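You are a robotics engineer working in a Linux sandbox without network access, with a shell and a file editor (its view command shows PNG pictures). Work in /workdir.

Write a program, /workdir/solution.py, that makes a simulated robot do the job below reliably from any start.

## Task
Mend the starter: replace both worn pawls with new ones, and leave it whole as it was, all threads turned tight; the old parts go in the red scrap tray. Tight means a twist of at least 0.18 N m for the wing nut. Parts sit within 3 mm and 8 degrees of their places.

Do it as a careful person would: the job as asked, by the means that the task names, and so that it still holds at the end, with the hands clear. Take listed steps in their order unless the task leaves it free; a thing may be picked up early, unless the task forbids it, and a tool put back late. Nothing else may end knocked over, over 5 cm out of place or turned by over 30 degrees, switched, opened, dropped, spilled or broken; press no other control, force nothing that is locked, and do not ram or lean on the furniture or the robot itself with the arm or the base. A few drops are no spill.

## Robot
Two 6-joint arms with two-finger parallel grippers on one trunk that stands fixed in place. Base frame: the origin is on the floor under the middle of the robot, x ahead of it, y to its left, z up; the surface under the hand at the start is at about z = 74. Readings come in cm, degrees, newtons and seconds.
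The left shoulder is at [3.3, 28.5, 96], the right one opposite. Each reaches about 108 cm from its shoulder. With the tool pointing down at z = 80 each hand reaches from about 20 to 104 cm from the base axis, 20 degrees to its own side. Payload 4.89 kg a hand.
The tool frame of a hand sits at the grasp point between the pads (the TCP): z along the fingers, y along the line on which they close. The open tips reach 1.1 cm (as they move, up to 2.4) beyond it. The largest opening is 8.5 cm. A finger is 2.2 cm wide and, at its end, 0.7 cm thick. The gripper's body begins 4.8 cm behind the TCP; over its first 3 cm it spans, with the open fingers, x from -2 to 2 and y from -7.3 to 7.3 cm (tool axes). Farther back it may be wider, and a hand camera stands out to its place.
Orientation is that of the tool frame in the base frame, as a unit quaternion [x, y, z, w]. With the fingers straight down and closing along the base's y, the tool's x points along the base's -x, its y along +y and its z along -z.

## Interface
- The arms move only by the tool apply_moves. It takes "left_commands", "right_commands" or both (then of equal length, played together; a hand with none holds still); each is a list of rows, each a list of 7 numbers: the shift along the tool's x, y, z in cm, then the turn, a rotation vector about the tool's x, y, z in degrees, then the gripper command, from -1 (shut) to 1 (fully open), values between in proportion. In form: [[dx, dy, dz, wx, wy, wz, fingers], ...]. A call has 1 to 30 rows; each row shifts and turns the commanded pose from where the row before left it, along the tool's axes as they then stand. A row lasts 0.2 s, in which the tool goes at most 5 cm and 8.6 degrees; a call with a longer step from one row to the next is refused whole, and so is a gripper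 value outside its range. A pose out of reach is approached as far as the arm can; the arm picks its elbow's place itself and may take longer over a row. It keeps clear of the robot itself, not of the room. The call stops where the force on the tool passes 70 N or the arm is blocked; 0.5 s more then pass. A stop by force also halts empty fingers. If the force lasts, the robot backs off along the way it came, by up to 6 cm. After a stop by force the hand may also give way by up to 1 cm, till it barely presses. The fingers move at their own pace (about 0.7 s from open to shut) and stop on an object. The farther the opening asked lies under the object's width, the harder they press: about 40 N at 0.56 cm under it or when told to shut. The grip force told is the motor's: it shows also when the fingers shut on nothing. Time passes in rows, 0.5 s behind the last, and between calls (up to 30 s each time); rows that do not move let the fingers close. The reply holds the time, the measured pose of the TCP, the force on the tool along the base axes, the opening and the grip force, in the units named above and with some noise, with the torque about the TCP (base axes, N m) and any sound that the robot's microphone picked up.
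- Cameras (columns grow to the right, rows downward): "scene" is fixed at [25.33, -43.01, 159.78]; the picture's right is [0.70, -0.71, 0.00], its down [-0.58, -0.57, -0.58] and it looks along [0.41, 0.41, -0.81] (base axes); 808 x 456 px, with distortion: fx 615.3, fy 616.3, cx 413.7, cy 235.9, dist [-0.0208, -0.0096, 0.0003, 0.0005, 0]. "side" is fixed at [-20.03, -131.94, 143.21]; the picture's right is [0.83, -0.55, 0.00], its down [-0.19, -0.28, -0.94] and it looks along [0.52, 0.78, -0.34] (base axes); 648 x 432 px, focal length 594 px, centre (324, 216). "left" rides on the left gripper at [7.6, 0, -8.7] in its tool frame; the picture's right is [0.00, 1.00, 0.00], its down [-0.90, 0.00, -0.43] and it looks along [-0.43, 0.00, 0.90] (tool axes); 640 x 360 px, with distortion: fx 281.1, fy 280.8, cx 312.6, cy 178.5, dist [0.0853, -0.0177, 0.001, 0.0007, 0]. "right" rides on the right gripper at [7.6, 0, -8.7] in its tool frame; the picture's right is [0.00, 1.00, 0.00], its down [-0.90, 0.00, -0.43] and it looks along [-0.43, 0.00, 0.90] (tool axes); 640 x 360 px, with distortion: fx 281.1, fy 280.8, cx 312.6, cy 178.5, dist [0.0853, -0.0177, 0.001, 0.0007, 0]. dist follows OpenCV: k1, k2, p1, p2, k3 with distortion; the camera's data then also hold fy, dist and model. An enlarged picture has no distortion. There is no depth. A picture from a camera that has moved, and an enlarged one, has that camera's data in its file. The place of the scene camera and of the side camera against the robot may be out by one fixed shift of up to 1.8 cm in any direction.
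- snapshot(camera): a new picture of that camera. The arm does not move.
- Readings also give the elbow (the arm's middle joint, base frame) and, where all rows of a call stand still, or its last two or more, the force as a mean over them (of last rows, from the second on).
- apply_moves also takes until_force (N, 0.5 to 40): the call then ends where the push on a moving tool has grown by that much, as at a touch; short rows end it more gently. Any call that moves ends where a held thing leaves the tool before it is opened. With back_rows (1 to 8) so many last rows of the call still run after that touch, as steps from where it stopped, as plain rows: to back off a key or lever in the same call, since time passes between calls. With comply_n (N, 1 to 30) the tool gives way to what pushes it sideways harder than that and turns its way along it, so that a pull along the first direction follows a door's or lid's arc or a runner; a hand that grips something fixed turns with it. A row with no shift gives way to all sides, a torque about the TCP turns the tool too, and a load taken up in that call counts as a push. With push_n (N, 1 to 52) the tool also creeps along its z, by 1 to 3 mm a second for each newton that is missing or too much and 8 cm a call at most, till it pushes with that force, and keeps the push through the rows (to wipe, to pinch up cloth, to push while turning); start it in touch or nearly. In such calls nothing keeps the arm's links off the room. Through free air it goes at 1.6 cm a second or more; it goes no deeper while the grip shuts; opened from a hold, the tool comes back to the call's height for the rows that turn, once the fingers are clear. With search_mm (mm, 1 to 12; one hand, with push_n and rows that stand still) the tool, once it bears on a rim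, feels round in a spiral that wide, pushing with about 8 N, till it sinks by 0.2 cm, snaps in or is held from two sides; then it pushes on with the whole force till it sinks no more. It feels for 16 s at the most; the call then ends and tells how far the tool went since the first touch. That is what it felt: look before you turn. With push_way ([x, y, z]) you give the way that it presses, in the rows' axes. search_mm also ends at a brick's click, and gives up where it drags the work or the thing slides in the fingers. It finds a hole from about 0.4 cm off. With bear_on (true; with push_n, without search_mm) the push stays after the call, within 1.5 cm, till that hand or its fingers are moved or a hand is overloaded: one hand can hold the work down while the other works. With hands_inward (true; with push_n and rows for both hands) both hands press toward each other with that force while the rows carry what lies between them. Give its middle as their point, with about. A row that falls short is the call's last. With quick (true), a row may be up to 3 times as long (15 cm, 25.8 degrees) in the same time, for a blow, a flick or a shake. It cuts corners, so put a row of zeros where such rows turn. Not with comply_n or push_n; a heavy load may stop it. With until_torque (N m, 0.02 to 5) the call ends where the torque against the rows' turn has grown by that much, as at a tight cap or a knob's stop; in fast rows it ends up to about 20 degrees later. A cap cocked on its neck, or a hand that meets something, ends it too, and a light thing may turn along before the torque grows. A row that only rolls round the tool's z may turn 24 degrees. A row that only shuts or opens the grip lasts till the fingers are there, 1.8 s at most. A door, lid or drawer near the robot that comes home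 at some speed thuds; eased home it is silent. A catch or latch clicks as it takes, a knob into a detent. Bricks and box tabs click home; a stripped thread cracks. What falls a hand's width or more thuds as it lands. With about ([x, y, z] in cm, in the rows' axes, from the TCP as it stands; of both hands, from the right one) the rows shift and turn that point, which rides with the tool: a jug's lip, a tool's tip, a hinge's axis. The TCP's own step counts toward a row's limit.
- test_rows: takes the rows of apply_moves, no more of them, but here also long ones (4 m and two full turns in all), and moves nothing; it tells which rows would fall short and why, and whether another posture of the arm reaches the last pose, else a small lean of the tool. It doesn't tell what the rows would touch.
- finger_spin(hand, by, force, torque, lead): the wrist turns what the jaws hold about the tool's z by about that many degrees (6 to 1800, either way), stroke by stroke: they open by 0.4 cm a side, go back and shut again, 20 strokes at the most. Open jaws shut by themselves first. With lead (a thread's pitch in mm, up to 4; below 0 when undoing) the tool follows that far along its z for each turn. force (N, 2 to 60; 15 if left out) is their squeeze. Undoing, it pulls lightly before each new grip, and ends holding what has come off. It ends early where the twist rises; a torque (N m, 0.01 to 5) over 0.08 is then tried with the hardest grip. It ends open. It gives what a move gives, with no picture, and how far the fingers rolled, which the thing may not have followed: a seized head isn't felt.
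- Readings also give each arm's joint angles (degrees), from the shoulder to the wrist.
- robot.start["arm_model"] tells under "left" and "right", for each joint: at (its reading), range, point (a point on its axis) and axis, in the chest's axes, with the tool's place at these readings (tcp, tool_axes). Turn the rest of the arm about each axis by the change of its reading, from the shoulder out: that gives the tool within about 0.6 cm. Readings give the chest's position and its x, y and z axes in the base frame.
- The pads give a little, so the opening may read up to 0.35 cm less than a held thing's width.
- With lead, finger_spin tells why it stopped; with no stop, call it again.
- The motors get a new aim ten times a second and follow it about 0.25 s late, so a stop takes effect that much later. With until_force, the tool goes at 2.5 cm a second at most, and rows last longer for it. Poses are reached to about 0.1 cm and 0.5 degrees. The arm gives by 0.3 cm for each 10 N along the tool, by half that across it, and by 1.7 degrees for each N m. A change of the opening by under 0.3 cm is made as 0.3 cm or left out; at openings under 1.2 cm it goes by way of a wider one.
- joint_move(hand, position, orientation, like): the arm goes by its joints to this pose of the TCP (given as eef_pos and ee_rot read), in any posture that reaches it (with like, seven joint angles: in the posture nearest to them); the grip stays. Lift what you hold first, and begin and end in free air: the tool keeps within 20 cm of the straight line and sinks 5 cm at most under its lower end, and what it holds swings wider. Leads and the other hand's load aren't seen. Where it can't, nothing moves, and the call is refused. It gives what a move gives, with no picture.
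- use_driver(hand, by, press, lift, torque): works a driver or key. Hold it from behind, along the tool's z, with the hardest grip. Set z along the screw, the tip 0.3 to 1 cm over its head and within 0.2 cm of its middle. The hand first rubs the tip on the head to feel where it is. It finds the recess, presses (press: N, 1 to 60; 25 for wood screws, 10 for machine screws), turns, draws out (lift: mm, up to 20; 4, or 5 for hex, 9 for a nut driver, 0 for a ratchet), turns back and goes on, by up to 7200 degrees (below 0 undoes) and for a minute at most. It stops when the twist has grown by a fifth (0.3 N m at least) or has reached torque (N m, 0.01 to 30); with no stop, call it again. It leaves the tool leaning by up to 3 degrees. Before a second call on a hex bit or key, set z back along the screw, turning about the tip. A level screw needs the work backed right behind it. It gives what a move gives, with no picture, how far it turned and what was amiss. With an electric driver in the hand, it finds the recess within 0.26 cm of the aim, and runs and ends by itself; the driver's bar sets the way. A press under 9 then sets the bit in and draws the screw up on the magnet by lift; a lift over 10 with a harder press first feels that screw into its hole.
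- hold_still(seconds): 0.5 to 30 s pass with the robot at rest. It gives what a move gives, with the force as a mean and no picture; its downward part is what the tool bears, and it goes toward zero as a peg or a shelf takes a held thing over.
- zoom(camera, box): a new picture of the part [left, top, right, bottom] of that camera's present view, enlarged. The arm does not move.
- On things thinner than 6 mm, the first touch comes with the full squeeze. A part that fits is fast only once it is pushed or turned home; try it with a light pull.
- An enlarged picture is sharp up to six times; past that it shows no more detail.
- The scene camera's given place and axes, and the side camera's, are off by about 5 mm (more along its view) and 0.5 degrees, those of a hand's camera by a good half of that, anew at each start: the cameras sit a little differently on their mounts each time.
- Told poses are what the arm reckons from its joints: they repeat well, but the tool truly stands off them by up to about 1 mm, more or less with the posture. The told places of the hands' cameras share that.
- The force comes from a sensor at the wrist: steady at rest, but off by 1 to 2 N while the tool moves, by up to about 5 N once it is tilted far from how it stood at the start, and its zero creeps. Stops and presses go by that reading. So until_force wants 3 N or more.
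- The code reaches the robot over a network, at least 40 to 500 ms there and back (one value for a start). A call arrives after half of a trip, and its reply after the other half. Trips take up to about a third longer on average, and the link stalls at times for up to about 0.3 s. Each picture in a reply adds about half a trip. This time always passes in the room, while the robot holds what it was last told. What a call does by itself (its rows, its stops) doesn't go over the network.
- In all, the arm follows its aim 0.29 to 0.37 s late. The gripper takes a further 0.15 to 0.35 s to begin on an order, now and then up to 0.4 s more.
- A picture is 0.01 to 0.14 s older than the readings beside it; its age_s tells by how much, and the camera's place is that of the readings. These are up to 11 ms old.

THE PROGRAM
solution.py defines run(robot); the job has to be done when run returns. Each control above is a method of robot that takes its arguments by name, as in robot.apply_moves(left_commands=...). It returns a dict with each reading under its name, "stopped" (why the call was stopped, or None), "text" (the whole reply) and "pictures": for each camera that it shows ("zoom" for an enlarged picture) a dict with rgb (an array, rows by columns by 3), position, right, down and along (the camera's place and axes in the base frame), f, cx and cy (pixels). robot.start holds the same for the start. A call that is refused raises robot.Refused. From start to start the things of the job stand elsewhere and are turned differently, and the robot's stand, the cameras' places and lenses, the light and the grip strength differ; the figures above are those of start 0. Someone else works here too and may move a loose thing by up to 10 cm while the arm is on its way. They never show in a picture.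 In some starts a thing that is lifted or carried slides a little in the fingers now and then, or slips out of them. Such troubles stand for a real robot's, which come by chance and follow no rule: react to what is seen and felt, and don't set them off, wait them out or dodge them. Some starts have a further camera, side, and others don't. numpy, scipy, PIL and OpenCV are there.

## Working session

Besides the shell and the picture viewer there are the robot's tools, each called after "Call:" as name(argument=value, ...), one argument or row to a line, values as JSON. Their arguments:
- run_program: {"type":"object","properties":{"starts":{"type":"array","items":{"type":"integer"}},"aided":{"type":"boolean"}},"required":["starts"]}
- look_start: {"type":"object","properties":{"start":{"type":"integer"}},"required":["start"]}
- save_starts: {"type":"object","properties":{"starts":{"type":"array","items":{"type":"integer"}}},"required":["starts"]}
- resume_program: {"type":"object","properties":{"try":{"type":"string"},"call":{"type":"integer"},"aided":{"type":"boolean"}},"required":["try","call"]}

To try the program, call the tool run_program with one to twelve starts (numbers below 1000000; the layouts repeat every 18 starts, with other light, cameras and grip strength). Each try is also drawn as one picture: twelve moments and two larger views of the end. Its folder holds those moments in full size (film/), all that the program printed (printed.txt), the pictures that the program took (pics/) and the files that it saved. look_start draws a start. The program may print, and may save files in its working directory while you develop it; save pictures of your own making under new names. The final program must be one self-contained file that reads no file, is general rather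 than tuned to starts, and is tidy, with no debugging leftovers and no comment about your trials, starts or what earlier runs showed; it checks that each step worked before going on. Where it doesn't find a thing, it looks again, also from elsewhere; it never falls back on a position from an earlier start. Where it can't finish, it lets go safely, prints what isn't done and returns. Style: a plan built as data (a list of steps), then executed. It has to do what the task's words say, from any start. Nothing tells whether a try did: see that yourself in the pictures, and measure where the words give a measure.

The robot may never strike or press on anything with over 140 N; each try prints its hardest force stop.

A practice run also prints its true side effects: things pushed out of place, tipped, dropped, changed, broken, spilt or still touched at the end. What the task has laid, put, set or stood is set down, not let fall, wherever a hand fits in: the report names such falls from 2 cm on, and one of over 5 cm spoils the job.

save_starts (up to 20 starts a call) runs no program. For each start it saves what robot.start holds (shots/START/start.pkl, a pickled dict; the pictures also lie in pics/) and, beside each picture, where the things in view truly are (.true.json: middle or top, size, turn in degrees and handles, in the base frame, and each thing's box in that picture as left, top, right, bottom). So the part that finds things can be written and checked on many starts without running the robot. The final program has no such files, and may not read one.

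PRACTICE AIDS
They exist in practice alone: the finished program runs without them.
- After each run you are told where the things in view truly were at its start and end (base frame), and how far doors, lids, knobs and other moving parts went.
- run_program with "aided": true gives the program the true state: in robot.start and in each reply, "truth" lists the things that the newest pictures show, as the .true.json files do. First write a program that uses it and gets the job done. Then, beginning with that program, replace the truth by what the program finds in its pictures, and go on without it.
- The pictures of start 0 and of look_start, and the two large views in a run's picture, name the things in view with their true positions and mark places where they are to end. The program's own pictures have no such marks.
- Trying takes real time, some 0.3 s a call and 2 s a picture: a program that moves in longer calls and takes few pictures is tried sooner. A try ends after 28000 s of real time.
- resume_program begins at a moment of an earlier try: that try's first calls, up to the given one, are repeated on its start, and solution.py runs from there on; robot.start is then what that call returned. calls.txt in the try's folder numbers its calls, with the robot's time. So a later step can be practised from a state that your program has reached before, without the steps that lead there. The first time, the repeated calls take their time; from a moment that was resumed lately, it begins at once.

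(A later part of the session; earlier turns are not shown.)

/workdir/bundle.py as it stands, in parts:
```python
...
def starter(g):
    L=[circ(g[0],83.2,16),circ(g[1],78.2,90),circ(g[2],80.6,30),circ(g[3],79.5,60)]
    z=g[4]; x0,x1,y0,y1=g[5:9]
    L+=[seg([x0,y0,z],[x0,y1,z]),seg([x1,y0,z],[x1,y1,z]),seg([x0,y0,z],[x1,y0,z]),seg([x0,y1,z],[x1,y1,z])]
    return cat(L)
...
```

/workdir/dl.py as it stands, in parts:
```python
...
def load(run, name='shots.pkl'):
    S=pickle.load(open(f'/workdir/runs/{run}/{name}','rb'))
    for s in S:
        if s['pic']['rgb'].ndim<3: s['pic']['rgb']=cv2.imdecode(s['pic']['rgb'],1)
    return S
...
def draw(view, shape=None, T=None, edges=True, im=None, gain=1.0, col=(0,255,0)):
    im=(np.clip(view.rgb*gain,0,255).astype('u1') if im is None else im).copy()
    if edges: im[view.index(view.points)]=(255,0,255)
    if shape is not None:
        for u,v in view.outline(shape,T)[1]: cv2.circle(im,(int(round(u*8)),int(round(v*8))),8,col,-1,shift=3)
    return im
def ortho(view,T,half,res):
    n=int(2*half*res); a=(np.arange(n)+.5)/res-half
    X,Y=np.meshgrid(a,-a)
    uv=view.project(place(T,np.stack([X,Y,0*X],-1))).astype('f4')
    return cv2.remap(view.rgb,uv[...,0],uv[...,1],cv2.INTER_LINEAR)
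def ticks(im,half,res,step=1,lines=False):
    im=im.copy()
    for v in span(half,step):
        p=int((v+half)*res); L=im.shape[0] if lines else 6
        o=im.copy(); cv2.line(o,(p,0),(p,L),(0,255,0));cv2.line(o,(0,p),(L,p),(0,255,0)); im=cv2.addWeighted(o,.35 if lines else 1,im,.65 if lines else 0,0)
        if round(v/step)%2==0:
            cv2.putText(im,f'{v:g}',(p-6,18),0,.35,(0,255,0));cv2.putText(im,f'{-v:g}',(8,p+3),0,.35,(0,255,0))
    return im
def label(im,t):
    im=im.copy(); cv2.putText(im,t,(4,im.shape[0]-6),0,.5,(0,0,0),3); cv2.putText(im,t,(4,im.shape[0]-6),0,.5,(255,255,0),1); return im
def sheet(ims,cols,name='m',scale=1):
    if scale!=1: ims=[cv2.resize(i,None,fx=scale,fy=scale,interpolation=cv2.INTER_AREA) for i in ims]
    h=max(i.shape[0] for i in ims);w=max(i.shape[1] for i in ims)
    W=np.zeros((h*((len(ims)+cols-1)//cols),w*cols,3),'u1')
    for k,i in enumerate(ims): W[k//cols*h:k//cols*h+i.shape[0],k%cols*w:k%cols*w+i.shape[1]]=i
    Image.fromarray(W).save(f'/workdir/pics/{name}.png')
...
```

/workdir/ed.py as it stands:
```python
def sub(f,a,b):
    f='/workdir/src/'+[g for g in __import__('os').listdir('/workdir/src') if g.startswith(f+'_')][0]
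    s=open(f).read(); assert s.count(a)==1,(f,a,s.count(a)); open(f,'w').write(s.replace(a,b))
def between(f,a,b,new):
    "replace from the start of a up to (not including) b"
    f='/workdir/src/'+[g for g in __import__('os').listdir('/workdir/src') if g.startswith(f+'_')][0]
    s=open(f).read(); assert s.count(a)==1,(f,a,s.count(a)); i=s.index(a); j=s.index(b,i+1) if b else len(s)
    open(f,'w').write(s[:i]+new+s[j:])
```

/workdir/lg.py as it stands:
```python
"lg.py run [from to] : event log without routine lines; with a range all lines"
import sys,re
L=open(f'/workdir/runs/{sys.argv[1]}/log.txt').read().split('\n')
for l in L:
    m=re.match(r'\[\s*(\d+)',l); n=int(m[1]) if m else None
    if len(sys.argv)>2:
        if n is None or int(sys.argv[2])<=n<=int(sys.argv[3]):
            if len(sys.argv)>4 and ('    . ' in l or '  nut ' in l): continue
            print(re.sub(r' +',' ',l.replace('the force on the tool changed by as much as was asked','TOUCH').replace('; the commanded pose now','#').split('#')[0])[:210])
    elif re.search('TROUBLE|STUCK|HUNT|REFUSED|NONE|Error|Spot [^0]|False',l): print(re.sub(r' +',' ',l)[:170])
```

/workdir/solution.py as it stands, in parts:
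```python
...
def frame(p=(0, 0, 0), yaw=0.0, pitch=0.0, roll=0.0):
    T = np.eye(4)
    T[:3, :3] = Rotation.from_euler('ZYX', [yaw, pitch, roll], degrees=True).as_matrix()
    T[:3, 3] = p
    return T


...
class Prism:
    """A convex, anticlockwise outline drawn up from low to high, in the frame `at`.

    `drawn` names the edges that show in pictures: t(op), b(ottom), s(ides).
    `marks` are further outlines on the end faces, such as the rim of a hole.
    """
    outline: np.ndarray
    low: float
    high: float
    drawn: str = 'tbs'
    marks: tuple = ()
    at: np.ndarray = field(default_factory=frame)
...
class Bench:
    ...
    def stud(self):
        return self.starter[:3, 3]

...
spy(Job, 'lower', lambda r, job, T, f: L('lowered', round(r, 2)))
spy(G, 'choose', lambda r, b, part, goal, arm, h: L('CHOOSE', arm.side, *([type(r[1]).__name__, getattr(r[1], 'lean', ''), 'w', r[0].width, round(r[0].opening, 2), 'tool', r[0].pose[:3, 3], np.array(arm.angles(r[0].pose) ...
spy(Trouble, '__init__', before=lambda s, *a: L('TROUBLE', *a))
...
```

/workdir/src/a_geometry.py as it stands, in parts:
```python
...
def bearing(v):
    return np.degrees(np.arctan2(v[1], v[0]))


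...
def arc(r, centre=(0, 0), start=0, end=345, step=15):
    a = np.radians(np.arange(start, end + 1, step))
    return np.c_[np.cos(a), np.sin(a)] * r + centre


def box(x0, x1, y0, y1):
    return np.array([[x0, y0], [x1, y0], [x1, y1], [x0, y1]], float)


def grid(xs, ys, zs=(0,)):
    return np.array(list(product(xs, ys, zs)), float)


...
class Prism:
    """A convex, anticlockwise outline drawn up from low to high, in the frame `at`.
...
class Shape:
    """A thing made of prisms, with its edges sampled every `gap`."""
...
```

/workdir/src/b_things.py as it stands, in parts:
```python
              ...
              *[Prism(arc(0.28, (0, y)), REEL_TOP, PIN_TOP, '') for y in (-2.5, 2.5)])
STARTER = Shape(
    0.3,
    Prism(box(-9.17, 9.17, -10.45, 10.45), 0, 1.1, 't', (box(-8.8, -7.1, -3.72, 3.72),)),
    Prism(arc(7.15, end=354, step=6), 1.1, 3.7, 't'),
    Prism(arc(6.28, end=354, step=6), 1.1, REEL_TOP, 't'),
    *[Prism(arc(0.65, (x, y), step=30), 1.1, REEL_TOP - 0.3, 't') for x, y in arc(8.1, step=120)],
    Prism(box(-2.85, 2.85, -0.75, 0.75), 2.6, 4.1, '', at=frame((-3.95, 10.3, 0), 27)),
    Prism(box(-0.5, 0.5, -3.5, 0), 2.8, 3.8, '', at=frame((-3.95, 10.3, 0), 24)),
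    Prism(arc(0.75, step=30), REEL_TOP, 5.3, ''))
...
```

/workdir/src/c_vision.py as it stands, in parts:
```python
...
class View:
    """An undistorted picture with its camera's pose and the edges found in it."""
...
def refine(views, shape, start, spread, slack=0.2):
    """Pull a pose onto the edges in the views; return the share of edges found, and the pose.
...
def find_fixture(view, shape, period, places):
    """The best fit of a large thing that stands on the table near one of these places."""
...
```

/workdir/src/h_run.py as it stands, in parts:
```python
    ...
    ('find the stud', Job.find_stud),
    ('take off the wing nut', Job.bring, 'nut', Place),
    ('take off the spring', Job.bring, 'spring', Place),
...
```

View /workdir/runs/013_start8/film.png

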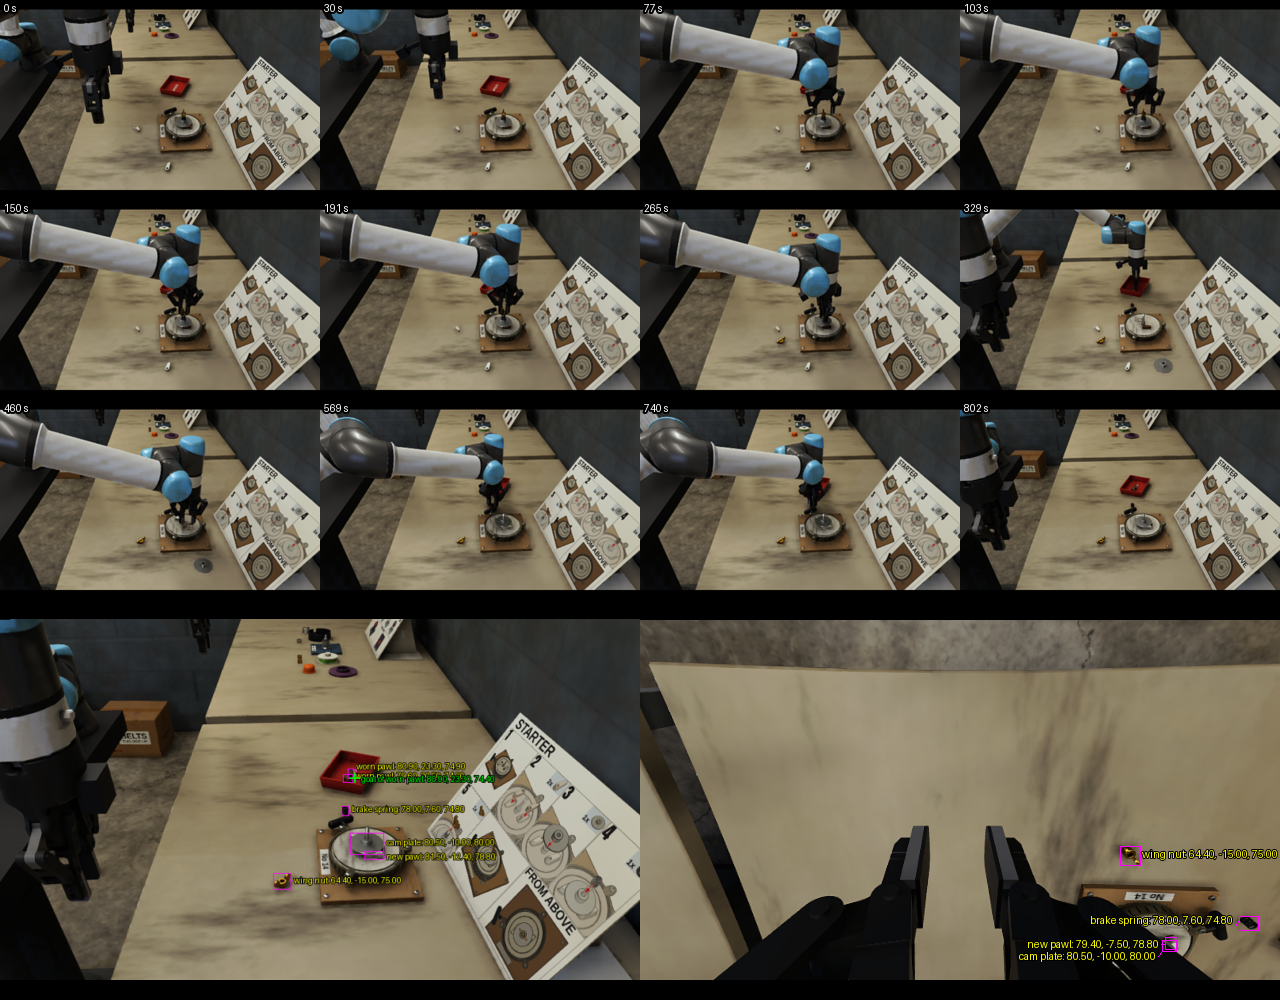

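```bash
cd /workdir; cat > rp.py <<'E'
"replay a recorded run with its own solution.py (or the current src) up to a call"
import pickle, sys, numpy as np, glob, io
from PIL import Image
class Halt(BaseException): pass
class Replay:
    class Refused(Exception): pass
    def __init__(s, run, upto):
        s.dir=f'/workdir/runs/{run}'; s.start, s.calls = pickle.load(open(s.dir+'/calls.pkl','rb')); s.k=0; s.n=0; s.upto=upto
    def __getattr__(s, name):
        def call(**kw):
            if s.n>=s.upto or s.k>=len(s.calls): s.last=(name,kw); raise Halt
            nm, k0, rep = s.calls[s.k]; s.k+=1
            if nm!=name: print('diverged at',s.n+1); raise Halt
            if isinstance(rep,str): raise s.Refused(rep)
            s.n+=1; rep=dict(rep)
            rep['pictures']={c:{**p,'rgb':np.array(Image.open(f'{s.dir}/pics/{s.n:03d}_{c}.png').convert('RGB'))} for c,p in rep['pictures'].items()}
            return rep
        return call
def replay(run, upto, hook=None):
    G={'__name__':'rp'}; exec(compile(open(f'/workdir/runs/{run}/solution.py').read(),'sol','exec'),G)
    G['DEV'].update(log=io.StringIO(), replay=True); G['views']=[]
    G['spy'](G['Arm'],'look',lambda r,*a,**k:(G['views'].append((G['DEV']['n'],r)), G['views'].__delitem__(slice(0,-40))))
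    if hook: hook(G)
    r=Replay(run,upto)
    try: G['run'](r)
    except Halt: pass
    return G, G['DEV']['job'], r
E
cat > t11.py <<'E'
from dl import *
from rp import replay
ways=[]
g,job,r=replay('013_start8',285,lambda G:G['spy'](G,'route',lambda w,*a:ways.append(w)))
print((ways[-1][:,:3,3]-[*job.bench.stud[:2],0]).round(1).tolist())
ims=[]
V=dict(g['views'])
print(list(V))
g2,job2,r2=replay('013_start8',31)
for n,v in g2['views'][-9:]:
    if v.f<400:
        T=job.bench.starter@frame((-4,10,3.35))
        im=np.clip(ortho(v,T,5,35)*1.6,0,255).astype('u1'); ims.append(label(ticks(im,5,35),f'{n} {(v.eye-T[:3,3]).round()}'))
sheet(ims,4)
E
OMP_NUM_THREADS=1 python t11.py
```

```text
t call last):
  File "sol", line 1525, in run
  File "sol", line 1458, in run
  File "sol", line 1502, in g
  File "sol", line 1445, in attempt
  File "sol", line 1322, in find_starter
  File "sol", line 1141, in find
  File "sol", line 1101, in lookouts
  File "sol", line 1502, in g
  File "sol", line 671, in look
  File "sol", line 1484, in call
  File "/workdir/rp.py", line 16, in call
    rep['pictures']={c:{**p,'rgb':np.array(Image.open(f'{s.dir}/pics/{s.n:03d}_{c}.png').convert('RGB'))} for c,p in rep['pictures'].items()}
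                                           ~~~~~~~~~~^^^^^^^^^^^^^^^^^^^^^^^^^^^^^^^^^^^
    fp = builtins.open(filename, "rb")
FileNotFoundError: [Errno 2] No such file or directory: '/workdir/runs/013_start8/pics/009_zoom.png'

calls 8 time 10.4 cpu 1Traceback (most recent call last):
  File "/workdir/t11.py", line 5, in <module>
    print((ways[-1][:,:3,3]-[*job.bench.stud[:2],0]).round(1).tolist())
                              ^^^^^^^^^^^^^^
  File "sol", line 793, in stud
TypeError: 'NoneType' object is not subscriptable
```

View /workdir/pics/m.png

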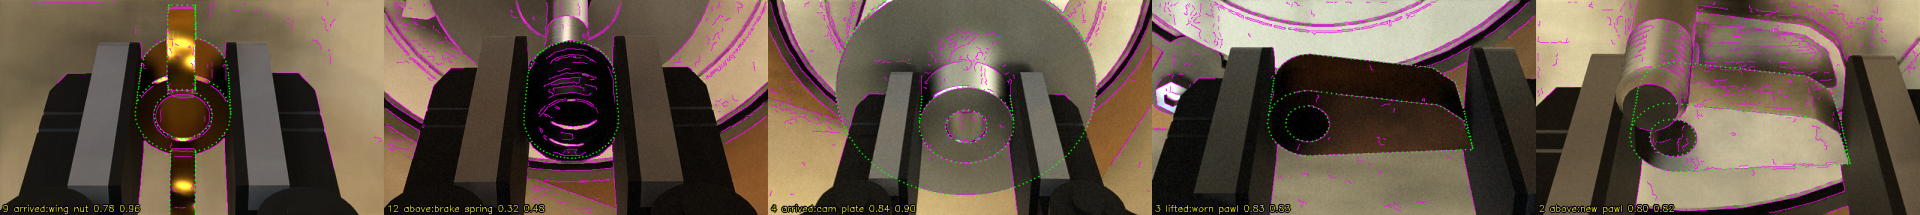

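```bash
cd /workdir; ls runs/013_start8/pics | tr '\n' ' ' | cut -c1-600; echo; ls runs/013_start8/pics | wc -l; grep -c zoom runs/013_start8/calls.txt; ls runs/013_start8; wc -l src/*
```

```text
000_left.json 000_left.png 000_right.json 000_right.png 000_scene.json 000_scene.png 000_side.json 000_side.png 002_zoom.json 002_zoom.png 003_zoom.json 003_zoom.png 005_zoom.json 005_zoom.png 006_zoom.json 006_zoom.png 010_zoom.json 010_zoom.png 011_zoom.json 011_zoom.png 014_zoom.json 014_zoom.png 015_zoom.json 015_zoom.png 018_zoom.json 018_zoom.png 019_zoom.json 019_zoom.png 020_zoom.json 020_zoom.png 021_zoom.json 021_zoom.png 022_zoom.json 022_zoom.png 025_zoom.json 025_zoom.png 026_zoom.json 026_zoom.png 027_zoom.json 027_zoom.png 029_zoom.json 029_zoom.png 032_zoom.json 032_zoom.png 03

210
101
calls.pkl
calls.txt
film
film.png
log.txt
pics
printed.txt
solution.py
  167 src/a_geometry.py
  138 src/b_things.py
  189 src/c_vision.py
  190 src/d_arm.py
  190 src/e_bench.py
  178 src/f_plan.py
  356 src/g_job.py
   54 src/h_run.py
   69 src/z_dev.py
 1531 total
```

```bash
cd /workdir; sed -n 7,10p runs/013_start8/calls.txt; python - <<'E'
s=open('rp.py').read()
s=s.replace("s.upto=upto\n","s.upto=upto\n        s.pics=iter(sorted(glob.glob(s.dir+'/pics/*_zoom.png'),key=lambda f:int(f.split('/')[-1].split('_')[0])))\n").replace("f'{s.dir}/pics/{s.n:03d}_{c}.png'","next(s.pics)")
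open('rp.py','w').write(s)
E
python lg.py 013_start8 6 10; OMP_NUM_THREADS=1 python t11.py 2>&1 | tail
```

```text
7 6.3 s apply_moves
8 10.4 s apply_moves
9 10.5 s zoom
10 17.8 s zoom
[ 6 3] calibrated left True [ 7.5 -0.15 -9.1 ]
[ 6 3] ===== find the starter
[ 7 6] . l 10 [44.94, 42.02, 103.0] q7 -20.3 w 8.51 F [0.4, 0.3, -0.6] Mz 0.0 
[ 8 10] . r 16 [65.95, -0.03, 104.02] q7 24.5 w 8.51 F [-1.0, 0.3, 1.0] Mz 0.0 
[ 9 10] fixture 0.68 [ 80.15 -10.13 74. ] yaw 178 tilt 0
[ 10 10] starter [ 80.39 -10.05 74. ] yaw 180 tilt 0
[ 10 10] ===== find the scrap tray

calls 285 time 534.4 cpu 34
[[-2.5, 17.5, 78.1], [-2.3, 16.3, 78.1], [-2.0, 15.2, 78.1], [-1.7, 14.0, 78.3], [-1.4, 12.9, 78.6], [-1.1, 11.7, 79.7], [-0.9, 10.6, 80.9], [-0.6, 9.4, 81.4], [-0.3, 8.3, 81.7], [-0.0, 7.1, 82.9], [-0.0, 5.9, 84.1], [-0.0, 4.7, 85.3], [-0.0, 3.6, 86.5], [-0.0, 2.4, 86.8], [-0.0, 1.2, 86.8], [-0.0, -0.0, 86.8]]
[127, 129, 131, 142, 144, 146, 148, 160, 162, 164, 166, 169, 171, 179, 185, 187, 190, 192, 200, 208, 210, 213, 215, 222, 229, 231, 233, 235, 242, 248, 250, 252, 254, 256, 258, 266, 273, 275, 277, 279]
calls 31 time 48.3 cpu 15
```

```bash
cd /workdir; for s in 1 2 3 4 5 6 7 9 10 11 14; do echo "-- $s $(grep -E 'fixture|starter \[' runs/013_start$s/log.txt | sed 's/.*\] \(fixture\|starter\)/\1/; s/\[.*\]//; s/tilt 0//' | tr '\n' ' ')"; python lg.py 013_start$s; done
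```

```text
-- 1 fixture 0.74  yaw 0  starter  yaw 0  fixture 0.76  yaw 81  starter  yaw 0  
-- 2 fixture 0.77  yaw -0  starter  yaw -0  fixture 0.89  yaw 64  starter  yaw -0  
-- 3 fixture 0.76  yaw 0  starter  yaw 0  fixture 0.82  yaw 110  starter  yaw 0  
-- 4 fixture 0.78  yaw -0  starter  yaw -0  fixture 0.91  yaw 120  starter  yaw -0  
-- 5 fixture 0.7  yaw -179  starter  yaw 180  fixture 0.95  yaw 64  starter  yaw 180  
-- 6 fixture 0.78  yaw -0  starter  yaw -0  fixture 0.93  yaw 73  starter  yaw -0  
-- 7 fixture 0.8  yaw -0  starter  yaw -0  fixture 0.85  yaw 98  starter  yaw -0  
[224 426] TROUBLE it cannot be brought there as it is held
[260 504] TROUBLE it cannot be brought there as it is held
[263 509] TROUBLE it slipped out of the fingers
[287 546] CHOOSE right Spot 65 w 3.35 4.45 tool [ 79.1 -26.25 76.64] [-149.1 -25. ] held [-0.35 0. 2.44] True
[384 726] HUNT wing nut [ 70.48 -13.51 75. ]
-- 9 fixture 0.83  yaw 0  starter  yaw -0  fixture 0.65  yaw 102  starter  yaw -0  
-- 10 fixture 0.74  yaw -0  starter  yaw -0  fixture 0.93  yaw 62  starter  yaw -0  
-- 11 fixture 0.71  yaw -1  starter  yaw -0  fixture 0.91  yaw 72  starter  yaw -0  
-- 14 fixture 0.82  yaw 0  starter  yaw 0  fixture 0.9  yaw 83  starter  yaw 0  
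[213 381] CHOOSE left Spot 0 w 1.25 2.35 tool [53.7 4.83 76.79] [-23.77 -0. ] held [-0.2 -0. 2.22] False
[318 561] TROUBLE it slipped out of the fingers
[325 570] HUNT wing nut [57.76 10.2 75.7 ]
```

```bash
cd /workdir; python lg.py 013_start7 205 228 | cut -c1-190; echo ...;  python lg.py 013_start7 252 305 | cut -c1-190
```

```text
[205 383] . r 14 {'until_force': 8} [84.54, -7.52, 80.9] q7 -75.0 w 4.44 F [0.0, 0.3, 0.9] Mz 0.01 
[206 385] . r 2 [84.54, -7.52, 80.91] q7 -75.0 w 3.37 F [-0.5, 0.0, 1.3] Mz 0.02 
[207 386] . r 3 {'until_force': 15} [84.52, -7.49, 81.32] q7 -75.0 w 3.37 F [-0.2, 0.3, 0.2] Mz 0.0 
[208 387] . r 2 [84.55, -7.52, 82.75] q7 -75.0 w 3.37 F [-0.2, -0.2, 0.1] Mz -0.02 
[209 391] . r 14 [77.96, 7.49, 78.04] q7 -29.9 w 3.37 F [-0.5, -0.2, -0.2] Mz 0.01 
[210 394] . r 14 {'until_force': 4} [77.98, 7.49, 76.72] q7 -30.0 w 3.37 F [-0.1, 0.2, 1.4] Mz 0.01 ["stopped in row 13 (right hand): TOUCH
[210 394] lowered 0.04
[211 396] . r 2 [77.98, 7.49, 76.72] q7 -30.0 w 4.44 F [-0.4, -0.3, 0.3] Mz 0.01 
[212 397] . r 4 [77.97, 7.49, 80.21] q7 -30.0 w 4.44 F [0.1, -0.5, 0.2] Mz -0.02 
[213 403] . r 25 [44.86, -41.96, 103.01] q7 -20.2 w 4.44 F [-0.5, 0.4, -0.5] Mz -0.02 
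[214 408] . l 20 [77.98, 7.49, 80.94] q7 -40.0 w 4.44 F [0.2, 0.5, 0.2] Mz -0.02 
[216 411] . l 11 [77.96, 7.54, 81.01] q7 39.8 w 4.44 F [0.0, 0.4, -0.1] Mz -0.02 
[217 411] identify worn pawl 2 at [78. 7.5 74.6] 0.95 [77.93 7.46 74.51] yaw 145 tilt 0 | true [78.0, 7.5, 74.5] yaw 146.0 tilt 0 err [-0.07 -0.04 0.01]
[217 411] CHOOSE left Tray w 3.35 4.45 tool [77.93 7.46 76.63] [54.97 -0. ] held [0. 0. 2.13] True
[218 414] . l 5 [77.95, 7.43, 80.08] q7 70.9 w 4.44 F [-0.3, 0.3, 0.4] Mz -0.02 
[219 416] . l 7 {'until_force': 8} [77.94, 7.41, 76.65] q7 70.8 w 4.44 F [0.5, 0.7, 0.8] Mz -0.01 
[220 418] . l 2 [77.94, 7.42, 76.65] q7 70.8 w 3.37 F [0.4, 0.3, 0.7] Mz 0.0 
[221 419] . l 3 {'until_force': 15} [77.91, 7.41, 76.96] q7 70.8 w 3.37 F [-0.1, 0.6, 0.0] Mz -0.03 
[222 421] . l 4 [77.89, 7.44, 80.48] q7 70.8 w 3.37 F [-0.3, 0.4, -0.4] Mz -0.04 
[223 426] . l 21 [100.53, 15.53, 80.25] q7 0.0 w 3.37 F [0.5, 0.0, 0.4] Mz 0.01 
[224 426] tray [99.18 16.53 73.97] yaw 98 tilt 0
[224 426] TROUBLE it cannot be brought there as it is held
[225 427] . l 2 [100.53, 15.55, 80.25] q7 0.0 w 3.37 F [0.2, 0.2, 0.7] Mz 0.0 
[226 432] . l 20 [78.01, 7.56, 78.06] q7 29.9 w 3.37 F [0.8, 0.3, 0.2] Mz -0.02 
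[227 435] . l 14 {'until_force': 4} [78.05, 7.57, 76.67] q7 29.9 w 3.37 F [0.3, 0.2, 1.4] Mz 0.02 ["stopped in row 14 (left hand): TOUCH
[227 435] lowered -0.01
[228 437] . l 2 [78.05, 7.57, 76.67] q7 29.9 w 4.44 F [0.1, 0.3, 0.6] Mz 0.01 

...
[252 487] . r 11 [75.11, -45.08, 80.98] q7 40.1 w 4.44 F [-0.4, -0.7, 0.0] Mz 0.01 
[253 487] identify new pawl 2 at [ 75.2 -45.1 74.6] 0.98 [ 75.23 -45.19 74.55] yaw -74 tilt 0 | true [75.2, -45.2, 74.5] yaw -74.0 tilt 0 err [0.03 0.01 0.05]
[253 487] CHOOSE right Seat w 3.35 4.45 tool [ 75.23 -45.19 76.68] [16.07 -0. ] held [0. 0. 2.13] True
[254 491] . r 10 [75.17, -45.12, 80.12] q7 -29.8 w 4.44 F [-0.2, 0.3, 0.6] Mz -0.01 
[255 493] . r 7 {'until_force': 8} [75.14, -45.14, 76.68] q7 -29.7 w 4.44 F [-0.6, -0.6, 0.7] Mz 0.0 
[256 495] . r 2 [75.14, -45.14, 76.69] q7 -29.7 w 3.37 F [-0.9, -0.3, 0.7] Mz -0.01 
[257 497] . r 3 {'until_force': 15} [75.19, -45.15, 77.09] q7 -29.7 w 3.37 F [-0.4, 0.2, -0.3] Mz -0.02 
[258 498] . r 1 [75.18, -45.14, 78.05] q7 -29.7 w 3.37 F [0.0, -0.2, 0.2] Mz -0.03 
[259 504] . r 29 [86.48, -12.44, 82.73] q7 -78.8 w 2.92 F [-0.9, -0.1, 0.3] Mz 0.0 
[259 504] held was [0. 0. 2.13] yaw -90 tilt 180
[260 504] held [0.05 0.08 3.34] yaw -90 tilt 138 lean 42 | true [86.6, -12.4, 80.5] yaw -27.0 tilt 1 err [-0.2 -0.08 -1.11]
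[260 504] TROUBLE it cannot be brought there as it is held
[261 506] . r 2 [86.47, -12.48, 82.73] q7 -78.8 w 2.92 F [-0.7, 0.2, 0.4] Mz 0.01 
[262 507] . r 2 [86.48, -12.49, 84.06] q7 -78.8 w 2.92 F [-0.4, 0.7, 0.1] Mz -0.01 
[263 509] . r 14 [82.39, -21.66, 78.74] q7 -67.1 w 0.0 F [-1.4, 0.0, -0.7] Mz 0.14 ['stopped in row 9 (right hand): the held thing left the tool; the commanded pose is now the measured one']
[263 509] TROUBLE it slipped out of the fingers
[264 510] . r 2 [82.37, -21.69, 78.72] q7 -67.1 w 0.0 F [-1.0, 0.1, -0.6] Mz 0.11 
[265 512] . r 2 [82.39, -21.71, 81.24] q7 -67.0 w 0.0 F [-1.0, -0.2, -0.4] Mz 0.11 
[266 513] . r 2 [82.39, -21.7, 81.26] q7 -66.9 w 4.44 F [-1.5, -0.1, -1.0] Mz 0.15 
[267 516] . r 9 [82.15, -23.97, 81.1] q7 -39.9 w 4.44 F [-0.7, 0.0, 0.2] Mz 0.0 
[269 519] . r 11 [82.22, -23.94, 81.12] q7 40.1 w 4.44 F [-0.6, -0.4, 0.6] Mz -0.01 
[270 519] identify new pawl 2 at [ 82.2 -24. 74.6] 0.95 [ 83.21 -25.36 74.57] yaw 89 tilt 90 | true [83.2, -25.4, 74.6] yaw -1.0 tilt 90 err [ 0.01 0.04 -0.03]
[271 521] . r 1 [83.18, -25.31, 81.04] q7 40.0 w 4.44 F [-0.8, -0.1, 0.1] Mz 0.0 
[273 524] . r 11 [83.16, -25.33, 81.02] q7 -39.9 w 4.44 F [-1.0, 0.4, 0.0] Mz -0.01 
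[274 524] identify new pawl 2 at [ 83.2 -25.4 74.6] 0.94 [ 83.21 -25.34 74.57] yaw 89 tilt 90 | true [83.2, -25.4, 74.6] yaw -1.0 tilt 90 err [ 0.01 0.06 -0.03]
[274 524] CHOOSE right Spot 0 w 3.35 4.45 tool [ 83.21 -25.34 76.69] [-1.29 -0. ] held [ 0. -0. 2.13] True
[275 527] . r 6 [83.19, -25.35, 80.2] q7 3.9 w 4.44 F [-0.7, -0.3, 1.2] Mz 0.01 
[276 529] . r 7 {'until_force': 8} [83.2, -25.33, 76.62] q7 3.8 w 4.44 F [-0.8, 0.1, 0.4] Mz 0.0 
[277 531] . r 2 [83.2, -25.33, 76.64] q7 3.8 w 3.2 F [-0.8, 0.1, 0.1] Mz 0.0 
[278 532] . r 3 {'until_force': 15} [83.19, -25.35, 77.05] q7 3.8 w 3.2 F [-0.4, -0.3, -0.3] Mz -0.02 
[279 533] . r 2 [83.2, -25.33, 78.88] q7 3.8 w 3.2 F [0.2, -0.1, 0.2] Mz -0.01 
[280 535] . r 5 [78.01, -26.97, 78.12] q7 -29.9 w 3.2 F [-0.1, -0.2, 0.1] Mz -0.01 
[281 538] . r 14 {'until_force': 4} [77.97, -27.0, 76.63] q7 -29.8 w 3.2 F [-0.2, 0.4, 1.0] Mz 0.01 ["stopped in row 13 (right hand): TOUCH
[281 538] lowered -0.07
[282 540] . r 2 [77.97, -27.0, 76.63] q7 -29.8 w 4.49 F [-0.4, 0.3, 0.5] Mz 0.02 
[283 542] . r 4 [77.99, -26.99, 80.14] q7 -29.8 w 4.49 F [-1.0, 0.4, -0.2] Mz -0.02 
[284 543] . r 2 [77.97, -27.0, 81.03] q7 -40.2 w 4.49 F [0.0, -0.2, 0.1] Mz -0.02 
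[286 546] . r 11 [78.0, -27.01, 81.05] q7 39.6 w 4.49 F [-0.2, -0.8, -0.4] Mz -0.01 
[287 546] identify new pawl 2 at [ 78. -27. 74.5] 0.94 [ 77.95 -26.94 74.57] yaw 121 tilt 90 | true [77.9, -26.9, 74.6] yaw 31.0 tilt 90 err [ 0.05 -0.04 -0.03]
[287 546] CHOOSE right Spot 65 w 3.35 4.45 tool [ 79.1 -26.25 76.64] [-149.1 -25. ] held [-0.35 0. 2.44] True
[288 551] . r 16 [79.1, -26.32, 80.38] q7 156.2 w 4.49 F [-0.5, -1.5, 0.2] Mz -0.07 
[289 553] . r 8 {'until_force': 8} [79.1, -26.27, 76.57] q7 156.1 w 4.49 F [-0.7, -1.4, 2.4] Mz -0.06 
[290 555] . r 2 [79.13, -26.26, 76.63] q7 156.1 w 3.13 F [-1.2, -1.8, 4.8] Mz -0.11 
[291 556] . r 3 {'until_force': 15} [79.09, -26.25, 77.0] q7 156.2 w 3.13 F [0.3, -2.6, 1.4] Mz -0.17 
[292 557] . r 2 [79.08, -26.25, 78.16] q7 156.2 w 3.13 F [-0.8, -1.3, 0.5] Mz -0.06 
[293 561] . r 15 [78.07, -29.07, 77.55] q7 50.5 w 3.13 F [-0.4, -1.1, 3.7] Mz -0.08 
[294 564] . r 15 {'until_force': 4} [78.09, -29.08, 76.03] q7 50.6 w 3.13 F [-1.0, -1.7, 4.3] Mz -0.16 ["stopped in row 13 (right hand): TOUCH
[294 564] lowered 0.07
[295 566] . r 2 [78.08, -29.08, 76.03] q7 50.6 w 4.49 F [-1.2, -1.9, 3.4] Mz -0.18 
[296 567] . r 4 [78.05, -29.14, 80.0] q7 50.6 w 4.49 F [-0.3, -1.4, 3.5] Mz -0.09 
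[297 570] . r 11 [78.0, -27.09, 81.23] q7 39.9 w 4.49 F [-0.5, -0.3, 0.1] Mz -0.02 
[299 574] . r 11 [77.98, -27.08, 81.16] q7 -40.1 w 4.49 F [-1.0, -0.9, 0.4] Mz 0.0 
[300 574] identify new pawl 2 at [ 78. -27. 74.7] 0.99 [ 77.83 -26.75 74.54] yaw 167 tilt 0 | true [77.8, -26.8, 74.5] yaw 168.0 tilt 0 err [0.03 0.05 0.04]
[300 574] CHOOSE right Seat w 3.35 4.45 tool [ 77.83 -26.75 76.66] [77.36 -0. ] held [0. 0. 2.13] True
[301 576] . r 5 [77.76, -26.77, 80.14] q7 -75.9 w 4.49 F [-1.0, 0.7, -0.4] Mz 0.0 
[302 578] . r 7 {'until_force': 8} [77.83, -26.78, 76.65] q7 -75.8 w 4.49 F [-0.3, 0.1, 0.9] Mz 0.02 
[303 580] . r 2 [77.83, -26.78, 76.65] q7 -75.8 w 3.37 F [-0.3, 0.1, 0.9] Mz 0.02 
[304 582] . r 3 {'until_force': 15} [77.82, -26.78, 77.06] q7 -75.8 w 3.37 F [-0.6, -0.4, 0.2] Mz 0.0 
[305 583] . r 2 [77.83, -26.79, 78.06] q7 -75.8 w 3.37 F [-0.2, 0.2, 0.3] Mz -0.01 
```

```bash
cd /workdir; python lg.py 013_start7 380 400 x; python lg.py 013_start7 120 135 x;  python lg.py 013_start14 314 320;  python lg.py 013_start14 321 350 x
```

```text
[380 720] identify brake spring 2 at [ 85.5 -10. 81.5] 0.84 [ 85.45 -10.02 81.41] yaw 4 tilt 0 | true [85.4, -10.0, 81.4] yaw -33.0 tilt 0 err [ 0.05 -0.02 0.01]
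[380 720] ===== screw the wing nut on tight
[384 726] identify wing nut 2 at [ 70.5 -13.5 75. ] 0 None | true [63.2, -15.4, 75.0] yaw 55.0 tilt 0 err [ 7.28 1.89 -0. ]
[384 726] HUNT wing nut [ 70.48 -13.51 75. ]
[388 731] identify wing nut 1 at [ 77.7 -19.4 74.6] 0 None | true [63.2, -15.4, 75.0] yaw 55.0 tilt 0 err [14.48 -3.97 -0.4 ]
[389 731] identify wing nut 1 at [ 63.3 -15.4 74.6] 0.79 [ 63.22 -15.41 75. ] yaw 54 tilt 0 | true [63.2, -15.4, 75.0] yaw 55.0 tilt 0 err [ 0.02 -0.01 -0. ]
[393 738] identify wing nut 2 at [ 63.2 -15.4 75. ] 0.86 [ 63.23 -15.36 75. ] yaw 55 tilt 0 | true [63.2, -15.4, 75.0] yaw 55.0 tilt 0 err [0.03 0.04 0. ]
[393 738] CHOOSE right Seat w 1.5 2.6 tool [ 63.23 -15.36 76.67] [54.65 -0. ] held [-0. -0. 1.66] True
[399 752] held was [-0. -0. 1.66] yaw 180 tilt 180
[400 752] held [ 0.05 -0.01 1.88] yaw -180 tilt 180 lean 0 | true [85.5, -10.1, 84.9] yaw 133.0 tilt 0 err [ 0.01 0.06 -0.05]

[124 214] identify wing nut 2 at [ 70.5 -13.5 75.1] 0.85 [ 70.48 -13.51 75. ] yaw 43 tilt 0 | true [70.4, -13.5, 75.0] yaw 43.0 tilt 0 err [ 0.08 -0.01 -0. ]
[124 214] ===== take off the spring
[128 220] identify brake spring 2 at [ 85.5 -10. 81.4] 0.8 [ 85.54 -10. 81.42] yaw -0 tilt 0 | true [85.5, -10.0, 81.4] yaw -90.0 tilt 0 err [0.04 0. 0.02]
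[128 220] CHOOSE right Spot 0 w 1.5 2.6 tool [ 85.54 -10. 83.33] [14.54 -0. ] held [0. 0. 1.91] True
[135 237] lowered -0.0

[314 555] . l 8 {'until_force': 8} [49.44, 10.44, 76.67] q7 30.2 w 2.58 F [-0.9, -0.1, 0.2] Mz 0.01 
[315 556] . l 2 [49.45, 10.44, 76.68] q7 30.2 w 1.48 F [-0.7, -0.6, 0.6] Mz 0.02 
[316 558] . l 3 {'until_force': 15} [49.45, 10.43, 77.06] q7 30.2 w 1.48 F [0.0, -0.3, -0.2] Mz -0.02 
[317 559] . l 1 [49.42, 10.45, 78.05] q7 30.2 w 1.48 F [-0.2, -0.4, -0.6] Mz -0.04 
[318 561] . l 14 [57.75, 10.26, 82.32] q7 76.7 w 0.0 F [-0.6, -0.2, -0.4] Mz -0.02 ['stopped in row 8 (left hand): the held thing left the tool; the commanded pose is now the measured one']
[318 561] TROUBLE it slipped out of the fingers
[319 562] . l 2 [57.75, 10.26, 82.31] q7 76.7 w 0.0 F [-1.0, 0.0, -0.1] Mz -0.02 
[320 563] . l 2 [57.75, 10.27, 84.82] q7 76.7 w 0.0 F [0.1, 0.0, -0.1] Mz -0.04 

[325 570] identify wing nut 2 at [57.8 10.2 75.7] 0.08 [56.1 12.36 74.77] yaw 118 tilt 90 | true [51.2, 9.9, 75.0] yaw -158.0 tilt 0 err [ 4.9 2.46 -0.23]
[325 570] HUNT wing nut [57.76 10.2 75.7 ]
[329 576] identify wing nut 1 at [51.4 9.6 74.6] 0.77 [51.38 9.69 75.01] yaw -158 tilt 172 | true [51.2, 9.9, 75.0] yaw -158.0 tilt 0 err [ 0.18 -0.21 0.01]
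[330 576] identify wing nut 1 at [62.3 32.9 74.6] 0.2 [65.49 34.64 75.17] yaw -6 tilt 90 | true [51.2, 9.9, 75.0] yaw -158.0 tilt 0 err [14.29 24.74 0.17]
[331 576] identify wing nut 1 at [57.8 10.2 75.7] 0 None | true [51.2, 9.9, 75.0] yaw -158.0 tilt 0 err [6.56 0.3 0.7 ]
[332 576] identify wing nut 1 at [57.8 5.2 75.7] 0 None | true [51.2, 9.9, 75.0] yaw -158.0 tilt 0 err [ 6.56 -4.7 0.7 ]
[333 576] identify wing nut 1 at [57.8 15.2 75.7] 0.25 [60.74 16.01 76.07] yaw -117 tilt 180 | true [51.2, 9.9, 75.0] yaw -158.0 tilt 0 err [9.54 6.11 1.07]
[334 576] identify wing nut 1 at [62.8 10.2 80.1] 0 None | true [51.2, 9.9, 75.0] yaw -158.0 tilt 0 err [11.56 0.3 5.12]
[335 576] identify wing nut 1 at [62.8 5.2 78.8] 0 None | true [51.2, 9.9, 75.0] yaw -158.0 tilt 0 err [11.56 -4.7 3.8 ]
[336 576] identify wing nut 1 at [62.8 15.2 78.8] 0.31 [61.51 18.23 75.88] yaw -154 tilt 92 | true [51.2, 9.9, 75.0] yaw -158.0 tilt 0 err [10.31 8.33 0.88]
[340 593] identify wing nut 2 at [51.4 9.7 75. ] 0.78 [51.27 9.8 74.99] yaw 22 tilt 0 | true [51.2, 9.9, 75.0] yaw -158.0 tilt 0 err [ 0.07 -0.1 -0.01]
[340 593] CHOOSE left Seat w 1.5 2.6 tool [51.27 9.8 76.65] [21.55 -0. ] held [ 0. -0. 1.66] True
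[346 607] held was [ 0. -0. 1.66] yaw -180 tilt 180
[347 607] held [ 0.03 -0.01 1.65] yaw 180 tilt 180 lean 0 | true [65.4, 10.0, 85.0] yaw -77.0 tilt 1 err [ 0.02 -0.03 0.02]
[349 610] lowered 0.01
```

```bash
cd /workdir; cat > mkviews.py <<'E'
from rp import *
import pickle
out={}
for s in (1,2,3,4,5,6,7,8,9,10,11,14):
    run=f'013_start{s}'
    n=int([l for l in open(f'runs/{run}/log.txt') if 'take off the wing nut' in l][0][1:4])
    g,job,r=replay(run,n)
    out[s]=dict(views=[(n,v.picture,v.camera,v.blinds) for n,v in g['views'][4:]],stud=job.bench.stud,tray=job.bench.tray,free=job.bench.free[::5,::5],tall=job.bench.tall[::5,::5])
pickle.dump(out,open('views013.pkl','wb'))
E
OMP_NUM_THREADS=1 python mkviews.py >/dev/null; cat > t11.py <<'E'
from dl import *
D=pickle.load(open('views013.pkl','rb')); ims=[]
for s in (5,8,2):
    d=D[s]; T=frame(d['stud'])
    for n,p,c,b in d['views'][:2]:
        v=View(p,c,b); ims.append(label(draw(v,STARTER,T,gain=1.4),f'{s} {n}'))
sheet(ims,2)
E
python t11.py
```

```text
(no output)
```

View /workdir/pics/m.png

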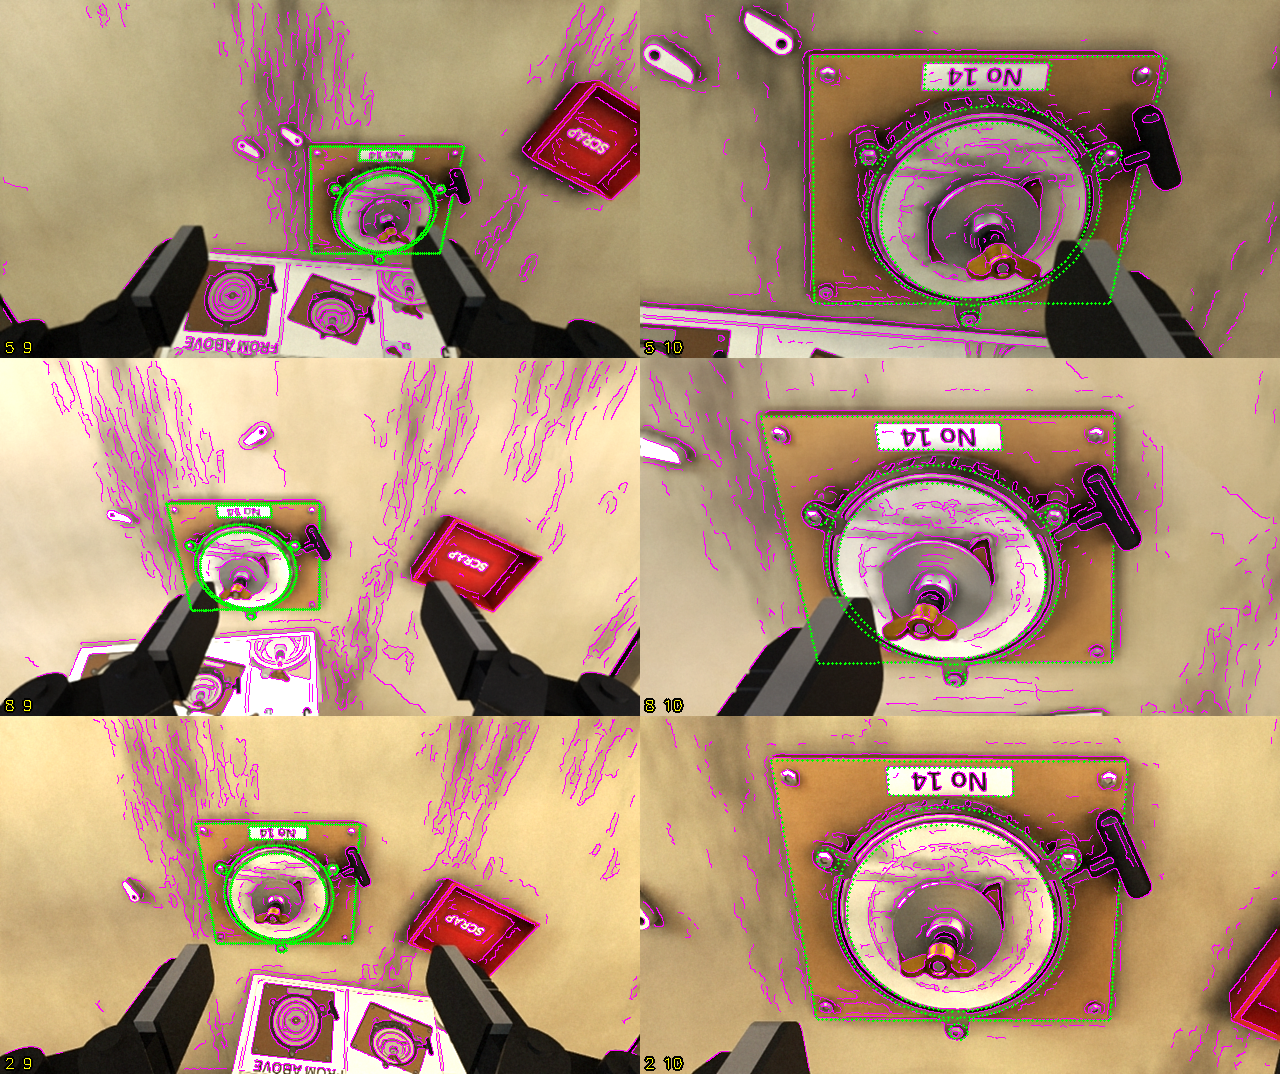

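```bash
cd /workdir; python - <<'E'
from ed import *
sub('b',"""    Prism(box(-2.85, 2.85, -0.75, 0.75), 2.6, 4.1, '', at=frame((-3.95, 10.3, 0), 27)),
""","""    *HANDLE.prisms,
""")
sub('b',"STARTER = Shape(","HANDLE = Shape(0.1, Prism(arc(0.75), -2.85, 2.85, at=frame((-3.95, 10.3, 3.35), 27, 90)))\nSTARTER = Shape(")
E
cat > t12.py <<'E'
from dl import *
D=pickle.load(open('views013.pkl','rb')); ims=[]
for s,d in D.items():
    v0,v=[View(*a[1:]) for a in d['views'][:2]]
    sc,T=find_fixture(v0,STARTER,360,grid(range(45,106,10),range(-50,51,10)))
    o=[]
    for yaw in (0,90,180,270):
        a,P=refine([v],STARTER,frame(d['stud'],yaw),(1,1,.03,.1,.1,3),.4)
        h,Q=refine([v],HANDLE,P,(.3,.3,.1,.5,.5,1),.4)
        o+=[a,h]
        if yaw==0: ims.append(label(draw(v,HANDLE,P,gain=1.4,edges=False),f'{s}'))
    print(s,round(sc,2),round(bearing(T[:3,0])),np.round(o,2))
sheet(ims,4,scale=.6)
E
OMP_NUM_THREADS=1 python t12.py
```

```text
1 0.73 0 [0.76 0.6  0.43 0.02 0.7  0.09 0.42 0.04]
2 0.75 0 [0.79 0.58 0.35 0.01 0.69 0.03 0.34 0.02]
3 0.74 0 [0.82 0.49 0.36 0.02 0.7  0.05 0.38 0.  ]
4 0.77 0 [0.81 0.61 0.35 0.04 0.7  0.04 0.35 0.  ]
5 0.71 0 [0.71 0.54 0.35 0.02 0.68 0.08 0.37 0.1 ]
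6 0.77 0 [0.77 0.52 0.35 0.01 0.67 0.04 0.33 0.  ]
7 0.75 0 [0.71 0.59 0.39 0.05 0.8  0.   0.39 0.18]
8 0.64 -180 [0.77 0.58 0.36 0.01 0.74 0.04 0.37 0.06]
9 0.82 0 [0.8  0.59 0.43 0.03 0.7  0.   0.41 0.  ]
10 0.72 0 [0.72 0.54 0.35 0.04 0.65 0.16 0.35 0.  ]
11 0.69 -1 [0.75 0.61 0.36 0.01 0.77 0.09 0.36 0.01]
14 0.79 0 [0.81 0.39 0.42 0.   0.69 0.08 0.43 0.03]
```

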